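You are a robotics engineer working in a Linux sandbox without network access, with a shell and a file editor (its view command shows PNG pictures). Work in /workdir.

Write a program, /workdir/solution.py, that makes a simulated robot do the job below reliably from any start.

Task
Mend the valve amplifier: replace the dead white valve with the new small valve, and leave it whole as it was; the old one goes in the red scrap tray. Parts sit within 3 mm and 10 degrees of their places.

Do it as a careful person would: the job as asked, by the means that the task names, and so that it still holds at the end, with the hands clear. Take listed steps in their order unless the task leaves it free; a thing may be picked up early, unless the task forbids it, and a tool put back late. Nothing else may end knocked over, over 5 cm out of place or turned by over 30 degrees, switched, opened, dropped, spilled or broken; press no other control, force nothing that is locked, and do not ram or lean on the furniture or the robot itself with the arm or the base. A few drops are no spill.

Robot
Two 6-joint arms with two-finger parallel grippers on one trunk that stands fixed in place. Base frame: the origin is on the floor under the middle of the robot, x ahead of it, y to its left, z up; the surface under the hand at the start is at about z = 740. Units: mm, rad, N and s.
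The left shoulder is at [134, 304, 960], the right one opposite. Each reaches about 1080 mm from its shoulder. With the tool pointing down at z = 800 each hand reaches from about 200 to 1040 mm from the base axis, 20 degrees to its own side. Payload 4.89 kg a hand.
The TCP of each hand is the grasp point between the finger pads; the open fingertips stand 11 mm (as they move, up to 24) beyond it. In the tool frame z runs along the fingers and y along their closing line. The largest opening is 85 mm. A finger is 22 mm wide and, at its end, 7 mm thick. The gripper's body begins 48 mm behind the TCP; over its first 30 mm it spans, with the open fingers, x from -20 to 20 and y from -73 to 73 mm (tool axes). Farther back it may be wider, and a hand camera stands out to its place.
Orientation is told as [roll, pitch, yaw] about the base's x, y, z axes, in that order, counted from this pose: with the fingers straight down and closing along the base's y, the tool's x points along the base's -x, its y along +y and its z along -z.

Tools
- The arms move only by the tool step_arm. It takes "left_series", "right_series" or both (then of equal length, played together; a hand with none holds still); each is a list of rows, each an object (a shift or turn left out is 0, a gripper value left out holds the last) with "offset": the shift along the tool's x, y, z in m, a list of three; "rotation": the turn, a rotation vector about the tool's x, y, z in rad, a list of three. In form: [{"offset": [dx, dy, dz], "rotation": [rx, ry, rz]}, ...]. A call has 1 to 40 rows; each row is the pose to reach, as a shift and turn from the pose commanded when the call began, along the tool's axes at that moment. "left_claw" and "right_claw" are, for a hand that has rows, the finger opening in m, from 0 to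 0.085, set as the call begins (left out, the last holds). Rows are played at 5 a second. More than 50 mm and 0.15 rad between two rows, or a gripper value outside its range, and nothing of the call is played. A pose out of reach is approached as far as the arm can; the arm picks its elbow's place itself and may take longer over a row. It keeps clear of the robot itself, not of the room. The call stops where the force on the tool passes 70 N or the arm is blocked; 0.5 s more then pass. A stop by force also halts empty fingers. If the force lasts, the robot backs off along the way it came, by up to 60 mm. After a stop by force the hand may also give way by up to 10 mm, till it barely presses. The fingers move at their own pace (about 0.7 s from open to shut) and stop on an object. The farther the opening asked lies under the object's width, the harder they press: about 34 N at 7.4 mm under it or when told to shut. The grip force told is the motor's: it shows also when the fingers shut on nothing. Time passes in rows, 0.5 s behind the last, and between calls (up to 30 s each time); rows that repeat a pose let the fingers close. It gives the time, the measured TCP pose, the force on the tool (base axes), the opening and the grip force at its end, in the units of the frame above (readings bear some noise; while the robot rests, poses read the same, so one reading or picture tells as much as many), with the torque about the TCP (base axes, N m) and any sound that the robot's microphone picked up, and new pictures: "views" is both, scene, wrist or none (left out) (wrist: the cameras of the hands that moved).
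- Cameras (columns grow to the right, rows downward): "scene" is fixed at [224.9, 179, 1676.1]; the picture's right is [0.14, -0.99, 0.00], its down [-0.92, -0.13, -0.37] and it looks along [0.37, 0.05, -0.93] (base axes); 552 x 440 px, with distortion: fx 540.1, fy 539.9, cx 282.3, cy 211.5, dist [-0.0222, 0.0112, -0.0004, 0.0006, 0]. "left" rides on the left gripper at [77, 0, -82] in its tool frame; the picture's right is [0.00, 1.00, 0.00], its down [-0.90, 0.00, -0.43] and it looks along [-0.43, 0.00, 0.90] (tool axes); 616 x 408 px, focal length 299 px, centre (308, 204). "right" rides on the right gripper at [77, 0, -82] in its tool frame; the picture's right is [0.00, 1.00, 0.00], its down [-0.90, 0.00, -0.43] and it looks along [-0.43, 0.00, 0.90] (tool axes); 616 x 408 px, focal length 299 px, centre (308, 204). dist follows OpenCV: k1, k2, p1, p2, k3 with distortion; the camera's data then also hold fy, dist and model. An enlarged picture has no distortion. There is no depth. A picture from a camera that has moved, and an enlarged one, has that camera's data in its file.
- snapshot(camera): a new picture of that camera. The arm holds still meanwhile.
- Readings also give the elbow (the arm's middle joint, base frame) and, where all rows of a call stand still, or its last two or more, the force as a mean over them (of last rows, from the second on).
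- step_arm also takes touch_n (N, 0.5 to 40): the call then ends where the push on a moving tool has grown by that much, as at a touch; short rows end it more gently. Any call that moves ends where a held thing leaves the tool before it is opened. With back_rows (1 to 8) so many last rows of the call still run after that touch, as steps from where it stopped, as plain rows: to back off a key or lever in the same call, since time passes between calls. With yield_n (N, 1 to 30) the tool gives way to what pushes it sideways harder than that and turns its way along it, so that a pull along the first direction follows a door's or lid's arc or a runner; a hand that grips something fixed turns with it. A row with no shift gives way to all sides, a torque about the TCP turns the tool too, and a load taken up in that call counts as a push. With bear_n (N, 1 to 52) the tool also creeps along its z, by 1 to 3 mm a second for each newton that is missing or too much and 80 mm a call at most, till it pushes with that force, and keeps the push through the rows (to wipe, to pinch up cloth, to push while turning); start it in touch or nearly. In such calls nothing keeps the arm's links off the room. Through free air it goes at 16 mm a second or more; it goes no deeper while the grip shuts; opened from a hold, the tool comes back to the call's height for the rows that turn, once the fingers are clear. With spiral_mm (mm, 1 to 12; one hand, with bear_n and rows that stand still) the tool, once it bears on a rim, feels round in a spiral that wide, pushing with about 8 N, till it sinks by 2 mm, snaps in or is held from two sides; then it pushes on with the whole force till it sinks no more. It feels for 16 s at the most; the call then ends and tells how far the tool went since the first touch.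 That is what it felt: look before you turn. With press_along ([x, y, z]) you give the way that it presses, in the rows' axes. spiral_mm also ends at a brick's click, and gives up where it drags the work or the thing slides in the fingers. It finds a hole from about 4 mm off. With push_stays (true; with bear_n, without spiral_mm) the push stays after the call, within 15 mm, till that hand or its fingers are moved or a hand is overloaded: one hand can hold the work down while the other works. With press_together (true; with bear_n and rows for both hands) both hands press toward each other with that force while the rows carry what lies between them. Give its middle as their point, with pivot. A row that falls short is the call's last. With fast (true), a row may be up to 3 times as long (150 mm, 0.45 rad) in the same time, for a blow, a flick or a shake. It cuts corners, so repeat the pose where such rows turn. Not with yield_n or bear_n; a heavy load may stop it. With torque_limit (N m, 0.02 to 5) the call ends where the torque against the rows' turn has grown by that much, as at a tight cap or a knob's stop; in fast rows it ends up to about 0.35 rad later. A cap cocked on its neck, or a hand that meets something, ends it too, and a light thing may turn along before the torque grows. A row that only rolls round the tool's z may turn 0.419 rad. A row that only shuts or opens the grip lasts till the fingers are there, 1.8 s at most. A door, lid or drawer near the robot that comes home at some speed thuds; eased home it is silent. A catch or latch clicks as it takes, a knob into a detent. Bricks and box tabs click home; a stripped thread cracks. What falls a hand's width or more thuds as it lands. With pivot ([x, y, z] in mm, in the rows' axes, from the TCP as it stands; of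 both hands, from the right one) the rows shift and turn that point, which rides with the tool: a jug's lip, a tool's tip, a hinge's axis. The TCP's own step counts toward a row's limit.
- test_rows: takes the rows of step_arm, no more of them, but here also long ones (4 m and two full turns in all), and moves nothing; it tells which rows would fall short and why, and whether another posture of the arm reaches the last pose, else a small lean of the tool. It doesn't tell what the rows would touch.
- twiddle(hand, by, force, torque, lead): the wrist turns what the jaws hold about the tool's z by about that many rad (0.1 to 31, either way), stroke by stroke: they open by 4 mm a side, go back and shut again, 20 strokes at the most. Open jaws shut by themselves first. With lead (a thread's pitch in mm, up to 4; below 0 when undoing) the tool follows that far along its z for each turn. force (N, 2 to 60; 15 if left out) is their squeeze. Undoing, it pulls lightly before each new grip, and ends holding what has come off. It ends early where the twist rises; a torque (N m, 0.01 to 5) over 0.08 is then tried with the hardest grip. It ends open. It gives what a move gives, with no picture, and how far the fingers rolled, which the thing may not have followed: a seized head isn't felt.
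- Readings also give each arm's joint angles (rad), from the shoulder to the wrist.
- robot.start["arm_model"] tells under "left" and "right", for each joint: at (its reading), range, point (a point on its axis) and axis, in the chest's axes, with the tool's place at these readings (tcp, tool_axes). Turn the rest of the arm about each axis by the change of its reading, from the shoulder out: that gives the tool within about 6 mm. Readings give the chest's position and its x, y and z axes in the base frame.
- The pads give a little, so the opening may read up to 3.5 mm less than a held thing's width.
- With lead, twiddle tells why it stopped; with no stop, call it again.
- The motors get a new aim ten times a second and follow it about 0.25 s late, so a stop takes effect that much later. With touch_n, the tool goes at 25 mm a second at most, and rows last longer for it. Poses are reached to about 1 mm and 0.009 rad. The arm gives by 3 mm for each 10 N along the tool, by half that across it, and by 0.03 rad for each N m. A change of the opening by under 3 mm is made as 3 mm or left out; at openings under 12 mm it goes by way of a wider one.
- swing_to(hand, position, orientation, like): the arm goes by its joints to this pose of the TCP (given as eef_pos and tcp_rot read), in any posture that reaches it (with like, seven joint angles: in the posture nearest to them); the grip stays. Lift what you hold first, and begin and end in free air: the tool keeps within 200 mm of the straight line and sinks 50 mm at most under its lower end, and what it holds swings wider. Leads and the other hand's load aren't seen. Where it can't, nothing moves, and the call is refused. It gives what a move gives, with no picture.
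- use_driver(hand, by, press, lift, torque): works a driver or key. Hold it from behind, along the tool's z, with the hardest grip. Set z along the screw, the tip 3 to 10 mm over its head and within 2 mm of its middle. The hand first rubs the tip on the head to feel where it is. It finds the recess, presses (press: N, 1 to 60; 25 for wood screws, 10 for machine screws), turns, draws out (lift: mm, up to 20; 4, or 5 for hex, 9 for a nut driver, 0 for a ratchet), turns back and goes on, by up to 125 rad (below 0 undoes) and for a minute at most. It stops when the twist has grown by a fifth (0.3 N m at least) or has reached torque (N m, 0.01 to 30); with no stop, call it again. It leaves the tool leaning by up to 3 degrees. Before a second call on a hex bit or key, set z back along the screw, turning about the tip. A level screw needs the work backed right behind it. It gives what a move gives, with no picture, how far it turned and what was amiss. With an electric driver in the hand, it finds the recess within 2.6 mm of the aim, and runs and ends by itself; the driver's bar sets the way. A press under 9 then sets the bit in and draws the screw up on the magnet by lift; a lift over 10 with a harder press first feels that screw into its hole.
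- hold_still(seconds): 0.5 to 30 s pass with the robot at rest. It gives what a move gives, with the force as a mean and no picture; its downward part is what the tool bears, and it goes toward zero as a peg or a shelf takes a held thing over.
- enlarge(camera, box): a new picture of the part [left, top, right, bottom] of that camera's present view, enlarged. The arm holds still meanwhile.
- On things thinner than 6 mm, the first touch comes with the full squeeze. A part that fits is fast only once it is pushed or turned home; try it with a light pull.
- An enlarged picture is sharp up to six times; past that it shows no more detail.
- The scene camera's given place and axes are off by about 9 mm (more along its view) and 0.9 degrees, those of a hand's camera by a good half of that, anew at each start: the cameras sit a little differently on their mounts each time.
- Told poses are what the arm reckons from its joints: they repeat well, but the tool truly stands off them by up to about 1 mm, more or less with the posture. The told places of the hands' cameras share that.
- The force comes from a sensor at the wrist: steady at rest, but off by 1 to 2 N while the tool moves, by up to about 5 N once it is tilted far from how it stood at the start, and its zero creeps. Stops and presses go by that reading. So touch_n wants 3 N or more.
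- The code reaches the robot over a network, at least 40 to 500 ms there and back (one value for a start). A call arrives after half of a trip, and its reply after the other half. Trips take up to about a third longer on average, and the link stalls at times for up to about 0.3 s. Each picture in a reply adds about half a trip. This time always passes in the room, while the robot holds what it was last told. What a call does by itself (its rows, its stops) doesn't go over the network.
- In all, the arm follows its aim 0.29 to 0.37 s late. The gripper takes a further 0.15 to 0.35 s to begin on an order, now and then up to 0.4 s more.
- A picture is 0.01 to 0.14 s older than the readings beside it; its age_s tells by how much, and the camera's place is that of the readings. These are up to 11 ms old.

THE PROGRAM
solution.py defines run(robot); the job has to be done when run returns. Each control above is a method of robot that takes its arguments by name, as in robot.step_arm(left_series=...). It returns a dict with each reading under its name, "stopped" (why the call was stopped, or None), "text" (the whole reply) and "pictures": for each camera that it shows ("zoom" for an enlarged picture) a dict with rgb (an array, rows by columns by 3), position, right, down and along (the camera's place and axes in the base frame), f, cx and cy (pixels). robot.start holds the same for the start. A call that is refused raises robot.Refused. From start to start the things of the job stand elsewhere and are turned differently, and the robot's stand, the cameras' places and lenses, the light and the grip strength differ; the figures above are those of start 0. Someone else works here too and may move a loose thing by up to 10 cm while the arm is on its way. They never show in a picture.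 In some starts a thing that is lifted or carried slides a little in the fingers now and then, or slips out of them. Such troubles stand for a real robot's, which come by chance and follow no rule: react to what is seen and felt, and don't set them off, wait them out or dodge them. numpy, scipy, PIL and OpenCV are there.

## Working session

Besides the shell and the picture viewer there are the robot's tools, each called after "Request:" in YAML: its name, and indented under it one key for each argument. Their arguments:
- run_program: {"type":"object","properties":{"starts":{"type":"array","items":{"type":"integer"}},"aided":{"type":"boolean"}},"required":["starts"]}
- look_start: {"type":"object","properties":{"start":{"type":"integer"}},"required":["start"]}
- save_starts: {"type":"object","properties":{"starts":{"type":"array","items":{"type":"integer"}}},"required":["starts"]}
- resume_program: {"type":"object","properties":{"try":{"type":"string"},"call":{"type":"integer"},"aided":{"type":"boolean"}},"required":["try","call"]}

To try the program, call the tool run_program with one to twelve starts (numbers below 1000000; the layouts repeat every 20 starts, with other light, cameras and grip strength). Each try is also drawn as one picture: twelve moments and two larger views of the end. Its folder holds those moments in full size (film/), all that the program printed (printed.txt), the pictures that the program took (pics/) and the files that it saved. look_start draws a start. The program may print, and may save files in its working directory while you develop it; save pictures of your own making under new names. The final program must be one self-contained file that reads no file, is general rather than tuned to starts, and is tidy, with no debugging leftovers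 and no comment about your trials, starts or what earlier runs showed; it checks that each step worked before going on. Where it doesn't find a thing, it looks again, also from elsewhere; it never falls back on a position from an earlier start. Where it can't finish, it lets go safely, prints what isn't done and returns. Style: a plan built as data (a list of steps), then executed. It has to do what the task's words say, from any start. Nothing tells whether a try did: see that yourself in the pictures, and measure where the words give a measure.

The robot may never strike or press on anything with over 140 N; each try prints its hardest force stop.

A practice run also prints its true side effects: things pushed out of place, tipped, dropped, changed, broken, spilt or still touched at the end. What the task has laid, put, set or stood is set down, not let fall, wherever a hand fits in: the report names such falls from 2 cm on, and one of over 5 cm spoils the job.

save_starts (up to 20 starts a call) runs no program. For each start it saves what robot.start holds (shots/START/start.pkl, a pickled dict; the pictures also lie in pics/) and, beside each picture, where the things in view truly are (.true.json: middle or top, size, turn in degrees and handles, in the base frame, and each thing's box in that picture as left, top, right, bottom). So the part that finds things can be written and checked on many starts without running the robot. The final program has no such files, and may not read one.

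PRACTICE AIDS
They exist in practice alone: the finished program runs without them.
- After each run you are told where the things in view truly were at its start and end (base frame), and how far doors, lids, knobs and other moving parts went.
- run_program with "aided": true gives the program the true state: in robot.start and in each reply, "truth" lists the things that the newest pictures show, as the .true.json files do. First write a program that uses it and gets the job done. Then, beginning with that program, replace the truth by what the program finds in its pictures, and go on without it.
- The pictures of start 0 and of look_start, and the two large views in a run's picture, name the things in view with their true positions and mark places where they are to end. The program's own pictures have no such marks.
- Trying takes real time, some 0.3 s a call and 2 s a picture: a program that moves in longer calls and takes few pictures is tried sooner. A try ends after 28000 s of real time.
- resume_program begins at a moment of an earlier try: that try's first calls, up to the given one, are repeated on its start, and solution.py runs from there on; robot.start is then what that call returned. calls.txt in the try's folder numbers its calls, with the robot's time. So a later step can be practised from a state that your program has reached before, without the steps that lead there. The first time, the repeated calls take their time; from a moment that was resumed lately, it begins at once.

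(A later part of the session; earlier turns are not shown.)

```bash
cd /workdir && wc -l dev/p*.py && cat dev/p1_motion.py
```

```text
  537 dev/p1_motion.py
  493 dev/p2_vision.py
  734 dev/p3_job.py
 1764 total
"""Replace the dead valve of a valve amplifier with the left hand.

The can comes off and is stood on the bench, the dead valve is laid in the tray, the new one is
stood in its wooden block, taken again from above with its stripe toward the hand camera and
pushed home, and the can goes back on. Lengths are in mm, poses are 4 x 4 matrices in the base
frame. A part's own frame has its origin at its foot and z along its axis.
"""
import contextlib
import copy
import itertools
import math
from collections import namedtuple
from dataclasses import dataclass

import cv2
import numpy as np
from scipy.spatial.transform import Rotation

TABLE = 740.0
DECK = TABLE + 55.0
BLOCK_TOP = TABLE + 22.0
TRAY_FLOOR = TABLE + 4.0
SPIGOT = 14.0
PAD_TIP = 22.0
FULLY_OPEN = 85.0
STRADDLE = 18.0
LEANS = np.radians([40, 33, 47, 55, 26, 19])

# A drum is a round piece of a part whose outline shows as a step in one of a picture's maps.
# Ledges are more edges that show from above: radius, height, and 1 if lighter outside, else -1.
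Drum = namedtuple("Drum", "radius lip low high is_top channel step ledges", defaults=[()])
# Radius is where the fingers hold, girth what it lies on; stations are places for a side grip.
# Seat is the height of its foot over the deck when it is home, least the likeness that tells it.
Kind = namedtuple("Kind", "length radius girth seat stations least drum")
COLLAR_AND_MICAS = ((16.5, 38.0, 1), (13.75, 37.0, -1), (12.1, 44.3, -1), (12.1, 66.6, -1))
VALVE = Kind(86.0, 14.5, 16.0, 1.0, (54, 61, 68), 0.38, Drum(16.0, 0.0, 14.5, 36.5, False, 0, 0.3, COLLAR_AND_MICAS))
CAN = Kind(92.0, 20.0, 20.5, 0.0, (55, 70, 40), 0.62, Drum(19.85, 0.6, 0.0, 91.7, True, 1, 0.35))
HOLE = Drum(11.4, 0.0, 22.0, 22.0, True, 0, 0.6)

# The amplifier about its small socket, x away from the front: centre, half sizes, rounding.
CHASSIS = [((38, 55, DECK - 28), (85, 170, 28), 0)]
FITTINGS = [
    ((-54, 30, DECK - 28), (8, 125, 11), 0),
    ((0, 0, DECK + 7), (15, 15, 6), 2),
    ((80, 45, DECK + 30), (38, 36, 30), 0),
    ((82, 165, DECK + 36), (41, 43, 36), 0),
    ((87, -85, DECK + 20), (0, 0, 22), 18),
    ((0, 117, DECK + 45), (0, 0, 43), 19),
    ((0, 177, DECK + 45), (0, 0, 43), 19),
]
PEDALS = [((230, -560, TABLE + 45), (90, 270, 45), 0)]
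TRAY_WALLS = [((0, 0, 2), (65, 45, 2), 0)] + [box for side in (-1, 1) for box in (
    ((side * 63.5, 0, 16), (1.5, 45, 16), 0), ((0, side * 43.5, 16), (65, 1.5, 16), 0))]
TRUNK = [((-20, 0, 420), (170, 520, 420), 0), ((60, 420, 900), (0, 0, 70), 80)]

X, Y, Z = np.eye(3)


class Trouble(Exception):
    """A step did not work out; it may be tried again."""


class NoRoom(Trouble):
    """None of the poses that would do is in reach and clear."""


# ---------------------------------------------------------------------------------- geometry

def unit(v):
    return v / np.linalg.norm(v, axis=-1, keepdims=True)


def rigid(position=(0, 0, 0), turn=(0, 0, 0)):
    pose = np.eye(4)
    pose[:3, :3] = cv2.Rodrigues(np.array(turn, float))[0]
    pose[:3, 3] = position
    return pose


def spin(angle):
    return rigid(turn=Z * angle)


def frame(position, z, x):
    z = unit(np.asarray(z, float))
    x = unit(x - z * (z @ x))
    pose = rigid(position)
    pose[:3, :3] = np.column_stack([x, np.cross(z, x), z])
    return pose


def moved(pose, shift):
    return rigid(shift) @ pose


def turned(pose, pivot, turn):
    return rigid(pivot, turn) @ moved(pose, -pivot)


def place(pose, points):
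    return np.asarray(points, float) @ pose[:3, :3].T + pose[:3, 3]


def apart(one, other):
    """How far two poses lie apart as seen from above."""
    return float(np.linalg.norm((one - other)[:2, 3]))


def inverse(pose):
    return np.linalg.inv(pose)


def turn_of(pose):
    return Rotation.from_matrix(pose[:3, :3]).as_rotvec()


def heading(angle):
    return np.array([math.cos(angle), math.sin(angle), 0.0])


def bearing(v):
    return math.atan2(v[1], v[0])


def wrap(angle):
    return (angle + math.pi) % math.tau - math.pi


def degrees(*angles):
    return [math.radians(a) for a in angles]


def circle(count):
    return np.arange(count) * math.tau / count


def lying(kind, x, y, yaw, floor=TABLE):
    """A part on its side with its middle over (x, y), its top toward yaw and its x axis up."""
    return frame(np.array([x, y, floor + kind.girth]) - heading(yaw) * kind.length / 2, heading(yaw), Z)


def attitude(yaw, pitch=0.0, roll=0.0):
    """The tool's turn, counted from fingers down and camera toward the robot."""
    return spin(yaw) @ rigid(turn=Y * pitch) @ rigid(turn=X * roll) @ rigid(turn=Y * math.pi)


def middle(kind, pose):
    return place(pose, Z * kind.length / 2)


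def between(start, end, stride, swing, long_way=False):
    """Poses on a straight line from start to end, with the twist about the tool's z kept apart."""
    z0, z1 = start[:3, 2], end[:3, 2]
    axis = np.cross(z0, z1)
    tilt = axis / max(np.linalg.norm(axis), 1e-9) * math.atan2(np.linalg.norm(axis), z0 @ z1)
    rest = inverse(rigid(turn=tilt) @ start) @ end
    twist = bearing(rest[:3, 0])
    if long_way:
        twist -= math.copysign(math.tau, twist)
    shift = end[:3, 3] - start[:3, 3]
    count = math.ceil(max(np.linalg.norm(shift) / stride, math.hypot(np.linalg.norm(tilt), twist) / swing, 1))
    poses = []
    for part in np.arange(1, count + 1) / count:
        pose = rigid(turn=tilt * part) @ start @ spin(twist * part)
        pose[:3, 3] = start[:3, 3] + shift * part
        poses.append(pose)
    return poses


# ------------------------------------------------------------------------------------- the arm

class Linkage:
    """One arm's kinematics, from the model that the robot tells."""

    JOINTS = [0, 1, 3, 4, 5, 6]

    def __init__(self, start, side):
        model, chest = start["arm_model"][side], np.array(start["chest position"])
        self.home = np.array(model["at"])[self.JOINTS]
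        self.low, self.high = (np.array(model["range"])[self.JOINTS] + [0.08, -0.08]).T
        self.low[2], self.low[4], self.high[4] = 0.4, 0.45, 2.5
        self.points = np.array(model["point"])[self.JOINTS] + chest
        self.axes = unit(np.array(model["axis"])[self.JOINTS])
        self.tool = frame(model["tcp"] + chest, model["tool_axes"][2], np.array(model["tool_axes"][0]))
        self.wariness = 0.0

    def forward(self, angles):
        turn, shift, points, axes = np.eye(3), np.zeros(3), [], []
        for point, axis, angle in zip(self.points, self.axes, angles - self.home):
            points.append(turn @ point + shift)
            axes.append(turn @ axis)
            turn = turn @ cv2.Rodrigues(axis * angle)[0]
            shift = points[-1] - turn @ point
        chain = rigid(shift)
        chain[:3, :3] = turn
        return chain @ self.tool, np.array(points), np.array(axes)

    def solve(self, pose, near=None):
        """Joint angles for a pose: next to the angles given, else in the arm's usual posture."""
        angles = (self.home if near is None else near).copy()
        if near is None:
            angles[5] += bearing((inverse(self.tool) @ pose)[:3, 0]) * (self.axes[5] @ self.tool[:3, 2])
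        for _ in range(25):
            reached, points, axes = self.forward(angles)
            error = np.r_[(pose - reached)[:3, 3] / 300, cv2.Rodrigues(pose[:3, :3] @ reached[:3, :3].T)[0].ravel()]
            if np.linalg.norm(error) < 2e-3:
                if near is None:
                    angles[5] = wrap(angles[5])
                return angles if np.all((self.low < angles) & (angles < self.high)) else None
            slope = np.vstack([np.cross(axes, reached[:3, 3] - points).T / 300, axes.T])
            step = np.linalg.solve(slope.T @ slope + 1e-4 * np.eye(6), slope.T @ error)
            angles += step * min(1.0, 0.5 / np.abs(step).max())
        return None

    def balls(self, angles):
        """Forearm and wrist as spheres (x, y, z, radius), with room to spare."""
        tool, (_, _, elbow, wrist, knuckle, hand), axes = self.forward(angles)
        heel = hand + tool[:3, 2] * ((knuckle - hand) @ tool[:3, 2])
        forearm = [np.r_[elbow + (wrist - elbow) * t, 72 - 20 * t] for t in np.linspace(0, 1, 7)]
        housings = [np.r_[p, 54] for p in (wrist + 20 * unit(wrist - knuckle), (wrist + knuckle) / 2,
                                           knuckle - 10 * axes[4], (knuckle + heel) / 2, heel - 15 * tool[:3, 2], hand)]
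        return np.array(forearm + housings + [np.r_[wrist + 50 * unit(wrist - elbow), 64]]) + [0, 0, 0, self.wariness]


def hand_balls(opening):
    """Fingers, gripper and camera as spheres in the tool frame; the first 16 are the pads."""
    half, drawn = opening / 2, 11 * max(0.0, (opening - 35) / 50) ** 2
    pads = [(x, s * (half + y), z - drawn, r) for s in (-1, 1) for x, y, z, r in (
        (-7, 4, 18, 4), (7, 4, 18, 4), (-5, 5, 8, 6), (5, 5, 8, 6),
        (-5, 6, -2, 7), (5, 6, -2, 7), (-5, 6, -12, 7), (5, 6, -12, 7))]
    links = [(0, s * y, z, r) for s in (-1, 1) for y, z, r in (
        (half + 18, -32 - drawn, 15), (half + 5, -38 - drawn, 19), (half / 2 + 36, -56 - drawn, 17),
        (55, -80 - drawn, 19), (18, -72, 26))]
    body = [(0, 0, -115, 46), (0, 0, -150, 46), (0, 0, -190, 48), (-43, 0, -95, 26), (-43, 0, -118, 26),
            (82, 0, -102, 30), (55, 0, -120, 18)]
    return np.array(pads + links + body, float)


def finger_boxes(pose, opening):
    """What the fingers cover in a picture: the two pads, then the links."""
    balls = hand_balls(opening)
    pads = [(pose @ rigid((0, side * (opening / 2 + 4), balls[0, 2] - 16)), np.array([11, 4, 20]), 0)
            for side in (-1, 1)]
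    return pads + ball_boxes(pose, balls[16:26])


def ball_boxes(pose, balls):
    return [(pose @ rigid(ball[:3]), np.zeros(3), ball[3]) for ball in balls]


def part_balls(kind, pose):
    along = np.linspace(10, kind.length - 10, 5)
    return np.column_stack([place(pose, np.outer(along, Z)), np.full(5, kind.girth)])


class Arm:
    """Plays poses on one arm and keeps its latest readings."""

    def __init__(self, robot, side):
        self.robot, self.side, self.reading = robot, side, robot.start
        self.linkage = Linkage(robot.start, side)
        self.aim = self.pose
        self.heard = ""
        self.watch = None

    @property
    def pose(self):
        pose = rigid(self.reading[self.side + "_eef_pos"])
        pose[:3, :3] = Rotation.from_euler("xyz", self.reading[self.side + "_tcp_rot"]).as_matrix() * [-1, 1, -1]
        return pose

    @property
    def angles(self):
        return np.array(self.reading[self.side + "_joint angles"])[Linkage.JOINTS]

    @property
    def opening(self):
        return self.reading[self.side + "_opening"]

    @property
    def downward(self):
        """The way down in the tool's axes."""
        return (-self.aim[2, :3]).tolist()

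    def play(self, poses, claw=None, **options):
        """Go through the poses. Returns why the robot stopped early, or None."""
        for first in range(0, len(poses), 40):
            chunk, back = poses[first:first + 40], inverse(self.aim)
            rows = [{"offset": ((back @ p)[:3, 3] / 1000).tolist(), "rotation": turn_of(back @ p).tolist()}
                    for p in chunk]
            order = {self.side + "_series": rows}
            if claw is not None:
                order[self.side + "_claw"] = claw / 1000
            self.reading = self.robot.step_arm(**order, **options)
            self.heard += " " + str(self.reading.get("heard", ""))
            gap = inverse(chunk[-1]) @ self.pose
            if self.reading["stopped"] or "bear_n" in options or np.linalg.norm(gap[:3, 3]) > 4:
                self.aim = self.pose
            else:
                self.aim = chunk[-1] @ rigid(gap[:3, 3] * 0.4, turn_of(gap) * 0.4)
            if "blocked" in (self.reading["stopped"] or ""):
                self.linkage.wariness = min(self.linkage.wariness + 8, 16)
            if self.watch:
                self.watch()
            if self.reading["stopped"]:
                return self.reading["stopped"]
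        return None

    def line(self, goal, stride=25.0, swing=0.1, rest=0, **options):
        return self.play(between(self.aim, goal, stride, swing) + [goal] * rest, **options)

    def fingers(self, opening):
        self.play([self.aim] * 3, claw=opening)


# ------------------------------------------------------------------------------------ the room

class Room:
    """What is known to stand about, as named groups of rounded boxes."""

    def __init__(self):
        self.groups = {}
        self.put("table", np.eye(4), [((1000, 0, TABLE - 50), (2000, 2000, 50), 0)])
        self.put("trunk", np.eye(4), TRUNK)

    def put(self, name, pose, boxes):
        self.groups[name] = [(pose @ rigid(centre), np.array(half, float), rounding)
                             for centre, half, rounding in boxes]

    def put_part(self, name, kind, pose):
        self.put(name, pose, [((0, 0, kind.length / 2), (0, 0, kind.length / 2 - 12), kind.girth)])

    def forget(self, name):
        self.groups.pop(name, None)

    def boxes(self, ignore=()):
        return [box for name, group in self.groups.items() if name not in ignore for box in group]

    def gaps(self, points, ignore=()):
        """How far each point is from the nearest thing."""
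        poses, halves, roundings = (np.array(column) for column in zip(*self.boxes(ignore)))
        beyond = np.abs((points - poses[:, None, :3, 3]) @ poses[:, :3, :3]) - halves[:, None]
        distance = np.linalg.norm(np.maximum(beyond, 0), axis=2) + np.minimum(beyond.max(axis=2), 0)
        return (distance - roundings[:, None]).min(axis=0)

    def clearance(self, balls, ignore=()):
        return float((self.gaps(balls[:, :3], ignore) - balls[:, 3]).min())


Option = namedtuple("Option", "cost poses note", defaults=[None])


class Pilot:
    """Chooses poses and ways for the working arm that keep clear of the room."""

    def __init__(self, arm, room):
        self.arm, self.room = arm, room
        self.load = np.zeros((0, 4))
        self.crossings = []

    def clearance(self, pose, angles, opening, ignore=(), loaded=False):
        hand = np.vstack([hand_balls(opening), self.load]) if loaded else hand_balls(opening)
        hand[:, :3] = place(pose, hand[:, :3])
        links = self.arm.linkage.balls(angles)
        folded = np.linalg.norm(hand[:, None, :3] - links[:8, :3], axis=2) - hand[:, 3:] - links[:8, 3]
        low = self.room.clearance(hand[:16], ignore)
        rest = self.room.clearance(np.vstack([hand[16:], links]), ignore)
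        spare = self.room.clearance(np.vstack([hand, links]), (*ignore, "table"))
        return min(low, rest, folded.min()), spare

    def choose(self, options, opening, ignore=(), sequel=None, wanted=15.0):
        """The best option whose poses are all in reach and clear, or None. Sequel adds to its cost."""
        best, least = None, math.inf
        for option in sorted(options, key=lambda o: o.cost):
            if option.cost >= least:
                break
            angles, room_left = None, wanted
            for pose in option.poses:
                angles = self.arm.linkage.solve(pose, angles)
                hard, spare = (-1, 0) if angles is None else self.clearance(pose, angles, opening, ignore)
                if hard < 0:
                    break
                room_left = min(room_left, spare)
            else:
                cost = option.cost + 2 * (1 - room_left / wanted) + 0.1 * np.abs(angles - self.arm.angles).max()
                if sequel and cost < least:
                    cost += sequel(option.note)
                if cost < least:
                    best, least = option, cost
        return best and best._replace(cost=least)

    def ways(self, start, goal):
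        """Lists of corners to go by, the short and low ones first."""
        def over(pose, height, where=None):
            return moved(pose, np.r_[(pose[:2, 3] if where is None else where), height] - pose[:3, 3])

        def inward(pose, height):
            return over(pose, height, pose[:2, 3] + 70 * unit(self.arm.linkage.points[0, :2] - pose[:2, 3]))

        def effort(corners):
            points = np.array([c[:3, 3] for c in [start] + corners])
            return np.linalg.norm(np.diff(points, axis=0), axis=1).sum() + 3 * bool(len(self.load)) * points[:, 2].max()

        ways = [[goal]]
        for rise in (0, 25, 55, 90, 140, 200):
            height = max(start[2, 3], goal[2, 3]) + rise
            ways += [[up(start, height), down(goal, height), goal]
                     for up, down in itertools.product((over, inward), repeat=2)]
            for spot in self.crossings:
                ways.append([over(start, height), over(start, height, spot), over(goal, height, spot),
                             over(goal, height), goal])
                ways += [[over(start, height), over(end, height, spot), over(goal, height), goal]
                         for end in (start, goal)]
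        return sorted(ways, key=effort)

    def route(self, goal, opening, ignore=(), margin=6.0):
        start, first, last = self.arm.aim, self.arm.angles, self.arm.linkage.solve(goal)
        if last is None:
            return None
        ends = [(pose[:3, 3], self.clearance(pose, angles, opening, ignore, True)[0] - 1)
                for pose, angles in ((start, first), (goal, last))]
        stride, swing = (30.0, 0.12) if len(self.load) else (42.0, 0.14)

        def needed(pose):
            """The margin, but less near an end that is itself tight."""
            near = [(gap, np.linalg.norm(pose[:3, 3] - at)) for at, gap in ends]
            return min(margin, *(min(gap + 0.1 * way, max(gap, 0.1 * way - 12, 0)) for gap, way in near))

        def trace(poses, angles):
            for pose in poses:
                angles = self.arm.linkage.solve(pose, angles)
                if angles is None or self.clearance(pose, angles, opening, ignore, True)[0] < needed(pose):
                    return None
            return angles

        for corners in self.ways(start, goal):
            poses, angles = [start], first
            for corner in corners:
                if np.allclose(corner, poses[-1], atol=1e-3):
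                    continue
                turning = not np.allclose(corner[:3, :3], poses[-1][:3, :3], atol=0.02)
                for long_way in (False, True)[:1 + turning]:
                    leg = between(poses[-1], corner, stride, swing, long_way)
                    reached = trace(leg, angles)
                    if reached is not None:
                        poses, angles = poses + leg + [corner], reached
                        break
                else:
                    break
            else:
                return poses[1:] or [goal]
        return None

    def reach(self, options, claw=None, ignore=(), opening=None, sequel=None):
        """Go to the first pose of the best option that there is a way to, and return that option."""
        options = list(options)
        for _ in range(5):
            best = self.choose(options, opening or claw or self.arm.opening, ignore, sequel)
            if best is None:
                break
            poses = self.route(best.poses[0], max(self.arm.opening, claw or 0))
            if poses is not None:
                self.follow(poses, claw)
                return best
            options = [option for option in options if option.poses is not best.poses]
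        raise NoRoom("the arm has no room there")

    def follow(self, poses, claw=None):
        def miss():
            return np.linalg.norm((self.arm.pose - poses[-1])[:3, 3])

        stopped = self.arm.play(poses + poses[-1:], claw)
        if not stopped and 5 < miss() < 15:
            stopped = self.arm.line(poses[-1], 3.0, touch_n=6)
        if stopped or miss() > 5:
            self.arm.line(moved(self.arm.aim, Z * 30), 10.0)
            raise Trouble("the arm did not get there: %s" % (stopped or "it fell short"))


# --------------------------------------------------------------------------------------- grips

def grip_on(station, depth, lean, flipped=False):
    """The tool in a part's frame, coming from its +x side and leaning over its top by lean.

    The tool's axis meets the part's at station, depth beyond the TCP. The camera is on the
    side of the part's foot unless flipped.
    """
    z = -X * math.cos(lean) - Z * math.sin(lean)
    x = X * math.sin(lean) - Z * math.cos(lean)
    return frame(Z * station - z * depth, z, -x if flipped else x)


def side_grips(kind, leans, rolls=(0.0,), skews=(0.0,)):
    """Grips on a lying part that keep the fingertips just off the ground, each with its cost.

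    A grip is rolled about the part's axis and skewed about the upright; the part follows a skew.
    """
    for lean, roll, skew, station, flipped in itertools.product(leans, rolls, skews, kind.stations, (False, True)):
        corner = 11 * abs(math.sin(lean)) * math.cos(roll) + (kind.radius + 12) * abs(math.sin(roll))
        depth = PAD_TIP - (kind.girth - 3 - corner) / (math.cos(lean) * math.cos(roll))
        if depth < 19:
            cost = abs(lean - leans[0]) + 3 * abs(roll) + 4 * abs(skew) + abs(station - kind.stations[0]) / 20
            grip = spin(roll) @ grip_on(station, max(depth, 4.0), lean, flipped)
            yield cost + 0.2 * flipped, turned(grip, Z * station, X * skew)


def grips_round(kind, leans):
    """Side grips from all round a part that is about upright."""
    return [(cost + 0.2 * abs(wrap(yaw)), spin(yaw) @ grip)
            for yaw in circle(18) for cost, grip in side_grips(kind, leans)]


def straddles(kind):
    """Poses of the nearly shut fingers with their tips astride the back of a lying part."""
    height = PAD_TIP + math.sqrt(kind.radius ** 2 - (STRADDLE / 2) ** 2)
    for lean, roll, station, flipped in itertools.product(
            degrees(0, 15, -15, 30, -30), degrees(0, 10, -10, 20, -20), (46, 26, 64), (False, True)):
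        depth = (height + 11 * abs(math.sin(lean))) / math.cos(lean)
        yield abs(lean) + 2 * abs(roll) + abs(station - 46) / 50, spin(roll) @ grip_on(station, depth, lean, flipped)


def top_grips(kind):
    """Grips from above with the camera about on the side of the part's x axis; they lean only at need."""
    for turn, lean in itertools.product(degrees(*range(-45, 46, 15)), degrees(*range(-16, 17, 4))):
        yield abs(turn) + 6 * abs(lean), spin(turn) @ grip_on(kind.length - 24, 0.0, math.pi / 2 + lean)


def squared(grip):
    """The grip as it is once the pads have centred the part and lined it up between them."""
    part = inverse(grip)
    axis = unit(part[:3, 2] * [1, 0, 1])
    station = -part[:3, 3] @ part[:3, 2]
    return inverse(frame(place(part, Z * station) * [1, 0, 1] - axis * station, axis, part[:3, 0]))


def backed(pose, distance):
    return pose @ rigid(-Z * distance)
```

```bash
cd /workdir && sed -n 1,420p dev/p3_job.py
```

```text
# ------------------------------------------------------------------------------------- the job

# Where, counted from the socket, the can is best stood and a part is best laid to be taken anew.
CAN_SPOT, SPARE_SPOT = (-150, 45), (-150, 180)


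@dataclass(eq=False)
class Part:
    name: str
    kind: Kind
    where: str  # "socket", "loose" (in it, not home), "standing", "lying", "tray", "hand" or "lost"
    pose: np.ndarray = None

    @property
    def gape(self):
        return 2 * self.kind.girth + 16


class Bench:
    """What is known of the bench, and the looks that keep it up to date."""

    def __init__(self, robot):
        self.arm, self.room = Arm(robot, "left"), Room()
        self.pilot = Pilot(self.arm, self.room)
        self.eyes = Eyes(self.pilot)
        self.can = Part("can", CAN, "socket")
        self.old = Part("dead valve", VALVE, "socket")
        self.new = Part("new valve", VALVE, "lost")
        self.socket = self.block = self.tray = self.held = self.grip = None
        self.grip_seen, self.overviews = False, []

    # ---- bookkeeping

    def near(self, x, y, z=TABLE):
        """A point counted from the socket: x away from the amplifier's front, y to the left."""
        return place(self.socket, (-x, -y, z - DECK))

    def seat(self, part):
        return moved(self.socket, Z * part.kind.seat)

    def perch(self):
        """Where a valve's foot is when it stands in the block."""
        return rigid((*self.block[:2, 3], BLOCK_TOP - SPIGOT))

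    def held_pose(self):
        return self.arm.pose @ inverse(self.grip)

    def held_by_top(self):
        return self.grip[2, 2] < -0.9

    def note(self, part, where, pose=None):
        part.where, part.pose = where, part.pose if pose is None else pose
        self.room.forget(part.name)
        if where not in ("hand", "lost"):
            self.room.put_part(part.name, part.kind, part.pose)
        if self.held is part and where != "hand":
            self.held, self.pilot.load = None, np.zeros((0, 4))

    def note_grip(self, part, grip):
        self.note(part, "hand")
        self.held, self.grip, self.pilot.load = part, grip, part_balls(part.kind, inverse(grip))

    def note_socket(self, pose):
        self.socket = frame((*pose[:2, 3], DECK), Z, pose[:3, 0])
        body = moved(self.socket, -Z * DECK) @ spin(math.pi)
        for name, boxes in (("chassis", CHASSIS), ("fittings", FITTINGS), ("pedals", PEDALS)):
            self.room.put(name, body, boxes)
        self.pilot.crossings = [self.near(-170, y)[:2] for y in (0, 170)]
        for part in (self.can, self.old):
            if part.where == "socket":
                self.note(part, "socket", self.seat(part))

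    def note_block(self, pose):
        self.block = pose
        self.room.put("block", pose, [((0, 0, 11), (30, 30, 11), 0)])

    def note_tray(self, pose):
        self.tray = pose
        self.room.put("tray", pose, TRAY_WALLS)

    def lose(self, part, trouble):
        """Give a part up as lost. Till it is found it may stand anywhere about its last place."""
        self.note(part, "lost", self.held_pose() if self.held is part else None)
        x, y, z = middle(part.kind, part.pose)
        self.room.put("unseen", rigid((x, y, TABLE)), [((0, 0, 0), (25, 25, min(z + 45, DECK + 95) - TABLE), 0)])
        return Trouble("the %s %s" % (part.name, trouble))

    # ---- looking

    def masked(self, view, shown=()):
        return view.without(self.room.boxes(("table", "trunk", "wall", "unseen", *shown)), 3.0)

    def glance(self, template, pose, shown, reach=12.0):
        """Look from where the hand is at a thing that ought to be at about this pose."""
        view = self.eyes.shoot(place(pose, template.centre), template.size + reach + 10)
        return pinpoint(self.masked(view, shown), template, pose, reach)

    def confirm(self, template, pose, shown):
        """Go and look closely at a thing that ought to be at about this pose: its pose, or None."""
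        with contextlib.suppress(NoRoom):
            self.eyes.visit(place(pose, template.centre), 240)
            found = self.glance(template, pose, shown, 42.0)
            return found.pose if found.score > template.least else None

    def locate(self, name, template, last, usual, shown=()):
        """Look for the block or the tray: where it was last, then round about, also from other sides."""
        self.room.forget(name)
        pose = None if last is None else self.confirm(template, last, shown)
        around = usual if last is None else last[:3, 3]
        for yaw in (0.0, 1.0, -1.0):
            with contextlib.suppress(NoRoom):
                if pose is None:
                    self.eyes.visit(around, 300 if self.held else 400, yaw)
                    found = search([self.masked(self.eyes.shoot(around), shown)], template, around, 220)
                    pose = self.confirm(template, found.pose, shown) if found.score > template.least - 0.15 else None
        if pose is None:
            raise Trouble("the %s is not to be seen" % name)
        return pose

    def find_block(self, template=BLOCK):
        self.note_block(self.locate("block", template, self.block, self.near(20, 300)))

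    def find_tray(self):
        self.note_tray(self.locate("tray", TRAY, self.tray, self.near(20, -190), [self.old.name]))

    def find(self, part):
        """Look for a part: where it was last, then all over the bench."""
        was = part.where
        self.note(part, "lost")
        where, pose = "standing", self.find_in_holder(part)
        if pose is None:
            where, pose = "lying", self.find_on_bench(part, was != "lost")
        if part is self.can and pose[2, 2] > 0.97:
            where, pose = "standing", frame(pose[:3, 3], Z, self.socket[:3, 0])
        if part is self.old and np.all(np.abs(place(inverse(self.tray), middle(VALVE, pose))) < (60, 40, 25)):
            where = "tray"
        if where == "standing" and apart(pose, self.socket) < 8:
            where = "loose"
        self.note(part, where, pose)
        self.room.forget("unseen")

    def find_in_holder(self, part):
        """Look for a valve that was last upright in or over the socket or the block."""
        found, upright = None, part.kind is VALVE and part.pose is not None and part.pose[2, 2] > 0.5
        if upright and apart(part.pose, self.socket) < 80:
            found = self.study(part, self.seat(part), (180, 250, 110), (0.7, 0.7, 5))
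        elif upright and apart(part.pose, self.block) < 80:
            block, look = self.block, lambda: self.study(part, self.perch(), (270, 190, 340), (3, 3, 0.3))
            found = look()
            if not found:
                self.find_block(FILLED_BLOCK)
                if apart(block, self.block) > 6:
                    found = look()
                else:
                    self.note_block(block)
        return found and found.pose

    def find_on_bench(self, part, undisturbed):
        """Go over the bench piece by piece, the nearest first, and examine whatever looks like the part."""
        last = self.near(0, 300) if part.pose is None else middle(part.kind, part.pose)
        pose = self.examine(part, last) if undisturbed else None
        pieces = [self.near(x, y) for x in (-160, 10, 180) for y in (-180, 90, 360)]
        pieces = [np.r_[last[:2], TABLE]] + sorted(pieces, key=lambda piece: np.linalg.norm(piece - last))
        ruled_out = []
        for (yaw, pitch), around in itertools.product(((0.0, 0.45), (0.7, 0.1)), pieces):
            view = None
            for _ in range(2):
                if pose is not None:
                    return pose
                with contextlib.suppress(NoRoom):
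                    if view is None:
                        self.eyes.visit(around, 300, yaw, pitch, (0, -0.2))
                        view = self.eyes.shoot(around, 135)
                    found = self.hunt(part, [view], around, (90, 145), ruled_out)
                    if found.score < part.kind.least + 0.07:
                        break
                    ruled_out.append(middle(part.kind, found.pose))
                    pose = self.examine(part, ruled_out[-1])
        raise Trouble("the %s is not to be seen" % part.name)

    def hunt(self, part, views, around, reach, ruled_out=()):
        inside = (self.old.name, self.new.name) if part is self.can else ()

        def gaps(points):
            fresh = np.all([np.linalg.norm((points - spot)[:, :2], axis=1) > 25 for spot in ruled_out], axis=0)
            return fresh * self.room.gaps(points, ("block", "tray", "leaflet", "wall", "trunk", "unseen", *inside))

        return hunt(views, part.kind, around, reach, gaps)

    def examine(self, part, around):
        """Look closely from three sides for a part about this point: its pose, or None."""
        views = []
        for yaw, pitch in ((1.2, -0.15), (-1.2, -0.15), (0.0, 0.35)):
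            with contextlib.suppress(NoRoom):
                self.eyes.visit(around, 240, yaw, pitch, bulk=30)
                views.append(self.eyes.shoot(around, 105))
        found = self.hunt(part, views, around, (45, 45)) if views else Find(0.0, None)
        if found.score < part.kind.least:
            return None
        white = whiteness(views, found.pose)
        if part is self.old and white < 0.15 or part is self.new and white > 0.6:
            return None
        edges = align_free(views, part.kind.drum, found.pose)
        return edges.pose if edges.score > 0.45 else found.pose

    def portrait(self, part, pose, own=False):
        drum = part.kind.drum
        return self.eyes.shoot(place(pose, Z * (drum.low + drum.high) / 2), (drum.high - drum.low) * 0.6 + 22, own)

    def sight(self, part, pose, play=(3.0, 3.0, 0.5)):
        """From where the hand is: how well an upright part shows near this pose, its pose, the view."""
        view = self.portrait(part, pose)
        finds = [align([view], part.kind.drum, sliding(moved(pose, Z * rise)), play) for rise in (0, 2 * play[2])]
        best = max(finds, key=lambda find: find.score - 0.01 * find.pose[2, 3])
        return best.score, best.pose, view

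    def study(self, valve, foot, sides, play):
        """Look at an upright valve from these bearings till its stripe shows. None if there is no valve.

        The pose found has its x axis through the stripe, or else, with no score, to the side not seen.
        """
        unseen, at = np.zeros(3), None
        self.room.put_part("unseen", VALVE, foot)
        for side in degrees(*sides):
            with contextlib.suppress(NoRoom):
                self.eyes.visit(place(foot, Z * 25), 170, wrap(side - math.pi), -0.25)
                score, pose, view = self.sight(valve, foot, play)
                if score > 0.5:
                    found = stripe(view, pose)
                    if found.score > 0.2:
                        return found
                    unseen, at = unseen + heading(bearing((pose - view.pose)[:3, 3])), pose[:3, 3]
        return None if at is None else Find(0.0, frame(at, Z, unseen))

    def inspect(self, play=None):
        """Measure how the held part sits in the fingers: within play, or else wherever it has slid."""
        part, tool, pose = self.held, self.arm.pose, self.held_pose()
        view = self.portrait(part, pose, True)
        if play is None:
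            pose, play = search_held(view, part.kind.drum, tool, pose), (1.5, 0.4, 2.0, 0.03)
        found = align_held(view, part.kind.drum, tool, pose, play)
        self.grip_seen = found.score > 0.45
        if self.grip_seen:
            self.note_grip(part, inverse(found.pose) @ tool)
        return view

    def free_spots(self, wish, radius):
        """The best few bare places on the bench before the amplifier, with their costs."""
        spots = []
        for x, y in itertools.product(range(-120, -211, -30), range(-135, 331, 45)):
            spot = self.near(x, y)
            probes = (spot + lattice(*[np.linspace(-radius, radius, 7)] * 2, [0]))[None]
            bare = any(view.means(probes).grain[0] < 0.02 for view in self.overviews)
            if self.room.clearance(np.array([[*spot, radius]]), ("table",)) > 0:
                spots.append((math.hypot(x - wish[0], y - wish[1]) / 100 + 3 * (not bare), spot))
        return sorted(spots, key=lambda spot: spot[0])[:6]


class Handler(Bench):
    """Picks parts up, carries them and puts them down."""

    def __init__(self, robot):
        super().__init__(robot)
        self.arm.watch, self.width = self.check_held, 0.0
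        self.mishaps = (Trouble, robot.Refused, ValueError)

    def check_held(self):
        part = self.held
        if part and self.arm.opening < self.width - 2:
            trouble = self.lose(part, "has slipped out of the fingers")
            self.arm.line(moved(self.arm.aim, Z * 50), claw=part.gape)
            raise trouble

    # ---- places, as lists of (cost, pose)

    def stands(self, part):
        """Where a part may be stood up: the can on the bare bench, a valve in the block."""
        spots = self.free_spots(CAN_SPOT, 45) if part is self.can else [(0.0, self.perch()[:3, 3])]
        return [(cost, rigid(spot, Z * yaw)) for cost, spot in spots for yaw in circle(24)]

    def beds(self):
        """Where the dead valve may be laid in the tray, best with its top toward the robot."""
        yaws = [(abs(turn), bearing(self.tray[:3, 0]) + half + turn)
                for half in (0, math.pi) for turn in degrees(0, 12, -12, 24, -24)]
        return [(cost + 0.3 * (1 + math.cos(yaw)), lying(VALVE, *self.tray[:2, 3], yaw, TRAY_FLOOR))
                for cost, yaw in yaws]

    def rests(self, part):
        """Where a part may be laid on the bare bench."""
        return [(cost + 0.2 * abs(yaw - math.pi), lying(part.kind, *spot[:2], yaw))
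                for cost, spot in self.free_spots(SPARE_SPOT, 65) for yaw in circle(12)]

    @staticmethod
    def placings(places, grip, hover, sag=0.0):
        """Options to put a part down with this grip; a lying one is rolled till the hand is on top."""
        for cost, pose in places:
            if pose[2, 2] < 0.5:
                pose, sag = pose @ spin(-bearing(-grip[:3, 2])), 0.0
                tips = place(pose @ grip, lattice((-11, 11), [0], [PAD_TIP]))[:, 2].min()
                pose = moved(pose, Z * np.clip(TABLE + 1 - tips, 0, 15))
            goal = pose @ grip
            yield Option(cost, [moved(goal, Z * hover), moved(goal, -Z * sag), backed(goal, 55)], pose)

    @staticmethod
    def takings(pose, grips, lift):
        """Options to take a part that is at this pose."""
        for cost, grip in grips:
            yield Option(cost, [backed(pose @ grip, 55), pose @ grip, moved(pose @ grip, Z * lift)], grip)

    def sequel(self, part, places):
        """A function that tells what it costs to put the part at one of these places with a grip."""
        known = {}

        def cost(grip):
            key = (round(grip[2, 0], 1), round(grip[2, 2], 1), round(grip[2, 3] / 4))
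            if key not in known:
                best = self.pilot.choose(self.placings(places, grip, 40, 7.0), part.gape - 6, (part.name,))
                known[key] = best.cost if best else math.inf
            return known[key]

        return cost

    # ---- picking up

    def approach(self, part, grips, lift, sequel=None, wider=0.0):
        """Take the open fingers to just before the part, for the best of these grips; return that grip."""
        options = self.takings(part.pose, grips, lift)
        inside = (self.old.name, self.new.name) if part is self.can and part.where != "lying" else ()
        return self.pilot.reach(options, part.gape + wider, (part.name, *inside), sequel=sequel).note

    def grasp(self, part, grip, lift):
        """From just before the part: go in, shut the fingers and lift it."""
        goal, upright = part.pose @ grip, part.pose[2, 2] > 0.5
        self.arm.line(backed(goal, 40), rest=1)
        blocked = self.arm.line(goal, 5.0, touch_n=10)
        if not blocked:
            self.arm.fingers(2 * part.kind.radius - 10)
        if blocked or not 2 * part.kind.radius - 4 < self.arm.opening < 2 * part.kind.girth + 4:
            self.arm.fingers(max(part.gape, self.arm.opening))
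            self.arm.line(backed(goal, 55), 10.0)
            raise self.lose(part, "did not come between the fingers")
        self.width = min(self.arm.opening, 2 * part.kind.radius)
        self.note_grip(part, squared(inverse(part.pose) @ self.arm.pose))
        self.inspect((2.0, 0.7, 0.4, 0.02) if upright else (0.7, 0.7, 3.0, 0.02))
        self.lift(lift)

    def lift(self, height):
        """Draw the held part straight up till it is seen to have risen this far, should it slide."""
        goal = self.held_pose()[2, 3] + height
        for _ in range(3):
            loose, top = (moved(self.arm.aim, Z * rise) for rise in (min(height, 16), height))
            self.arm.play(between(self.arm.aim, loose, 2.5, 0.1) + between(loose, top, 12, 0.1))
            self.inspect()
            height = goal - self.held_pose()[2, 3] if self.grip_seen else 20
            if height < 4:
                return

    def pick_up(self, part, places, steady):
        """Pick a lying part up so that it can be put at one of these places; lay it better at need.

        Unless it is known to be steady, see just before the grasp that it is still there.
        """
        rolls, any_lean = degrees(0, 8, -8, 16, -16), degrees(0, 12, -12, 24, -24, 36, -36, 46, -46)
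        choices = [(side_grips(part.kind, LEANS, rolls), self.sequel(part, places), 0),
                   (side_grips(part.kind, any_lean, rolls), None, 0),
                   (grips_round(part.kind, any_lean) if abs(part.pose[2, 2]) > 0.7 else [], None, 0),
                   (side_grips(part.kind, any_lean, rolls[:3], degrees(15, -15, 25, -25)), None, 10),
                   (side_grips(part.kind, any_lean, rolls, degrees(0, 10, -10)), None, -9)]
        for grips, sequel, wider in choices:
            with contextlib.suppress(NoRoom):
                grip = self.approach(part, grips, 40, sequel, wider)
                break
        else:
            return self.drag(part)
        if not steady and self.sight(part, part.pose, (2, 2, 1))[0] < 0.35:
            raise self.lose(part, "is not where it was")
        self.grasp(part, grip, 40)
        if not sequel:
            self.lay_better(places)

    def drag(self, part):
        """Straddle a part that the open hand can't get at, bear on it and draw it out into the open."""
        kind, ignore, options = part.kind, (part.name, "table"), []
        cramped = min(self.room.clearance(part_balls(kind, part.pose), ignore), 0)
        for way, distance in itertools.product(circle(12) + bearing(part.pose[:3, 2]), (40, 70, 100, 130, 160)):
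            shift = heading(way) * distance
            passes = [self.room.clearance(part_balls(kind, moved(part.pose, shift * t)), ignore)
                      for t in np.linspace(0.1, 1, 10)]
            end = middle(kind, part.pose) + shift
            upheld = self.room.gaps(end[None], (part.name,))[0] < kind.girth + 25 and end[0] > self.near(-190, 0)[0]
            if upheld and min(passes) > cramped - 6 and passes[-1] > cramped + 10:
                options += [Option(cost + distance / 100 - min(passes[-1], 40) / 10,
                                   [backed(tool, 30), tool, moved(tool, shift)], shift)
                            for cost, grip in straddles(kind) for tool in [part.pose @ grip]]
        best = self.pilot.reach(options, STRADDLE, (part.name,))
        self.arm.line(backed(best.poses[1], -6), 1.5, touch_n=4)
        self.arm.line(moved(self.arm.aim, best.note), 4.0, bear_n=5, press_along=self.arm.downward)
        self.arm.line(backed(self.arm.aim, 40), 5.0)
        self.note(part, "lying", moved(part.pose, best.note))

    def take(self, part, places):
        """Get a part that is lying about or lost into the hand, unless it is found to be well placed."""
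        for _ in range(4):
            last = part.pose if part.where == "lost" else None
            if part.where in ("lost", "lying"):
                self.find(part)
            if part.where != "lying":
                return
            self.pick_up(part, places, last is not None and apart(last, part.pose) < 4)
        if part.where == "lying":
            raise Trouble("the %s lies awkwardly" % part.name)

    def take_by_top(self, part):
        """Get a part into the fingers from above, with the camera on the side of its x axis."""
        if part.where == "hand" and self.held_by_top():
            return
        self.stand_up(part)
        if part.kind is VALVE:
```

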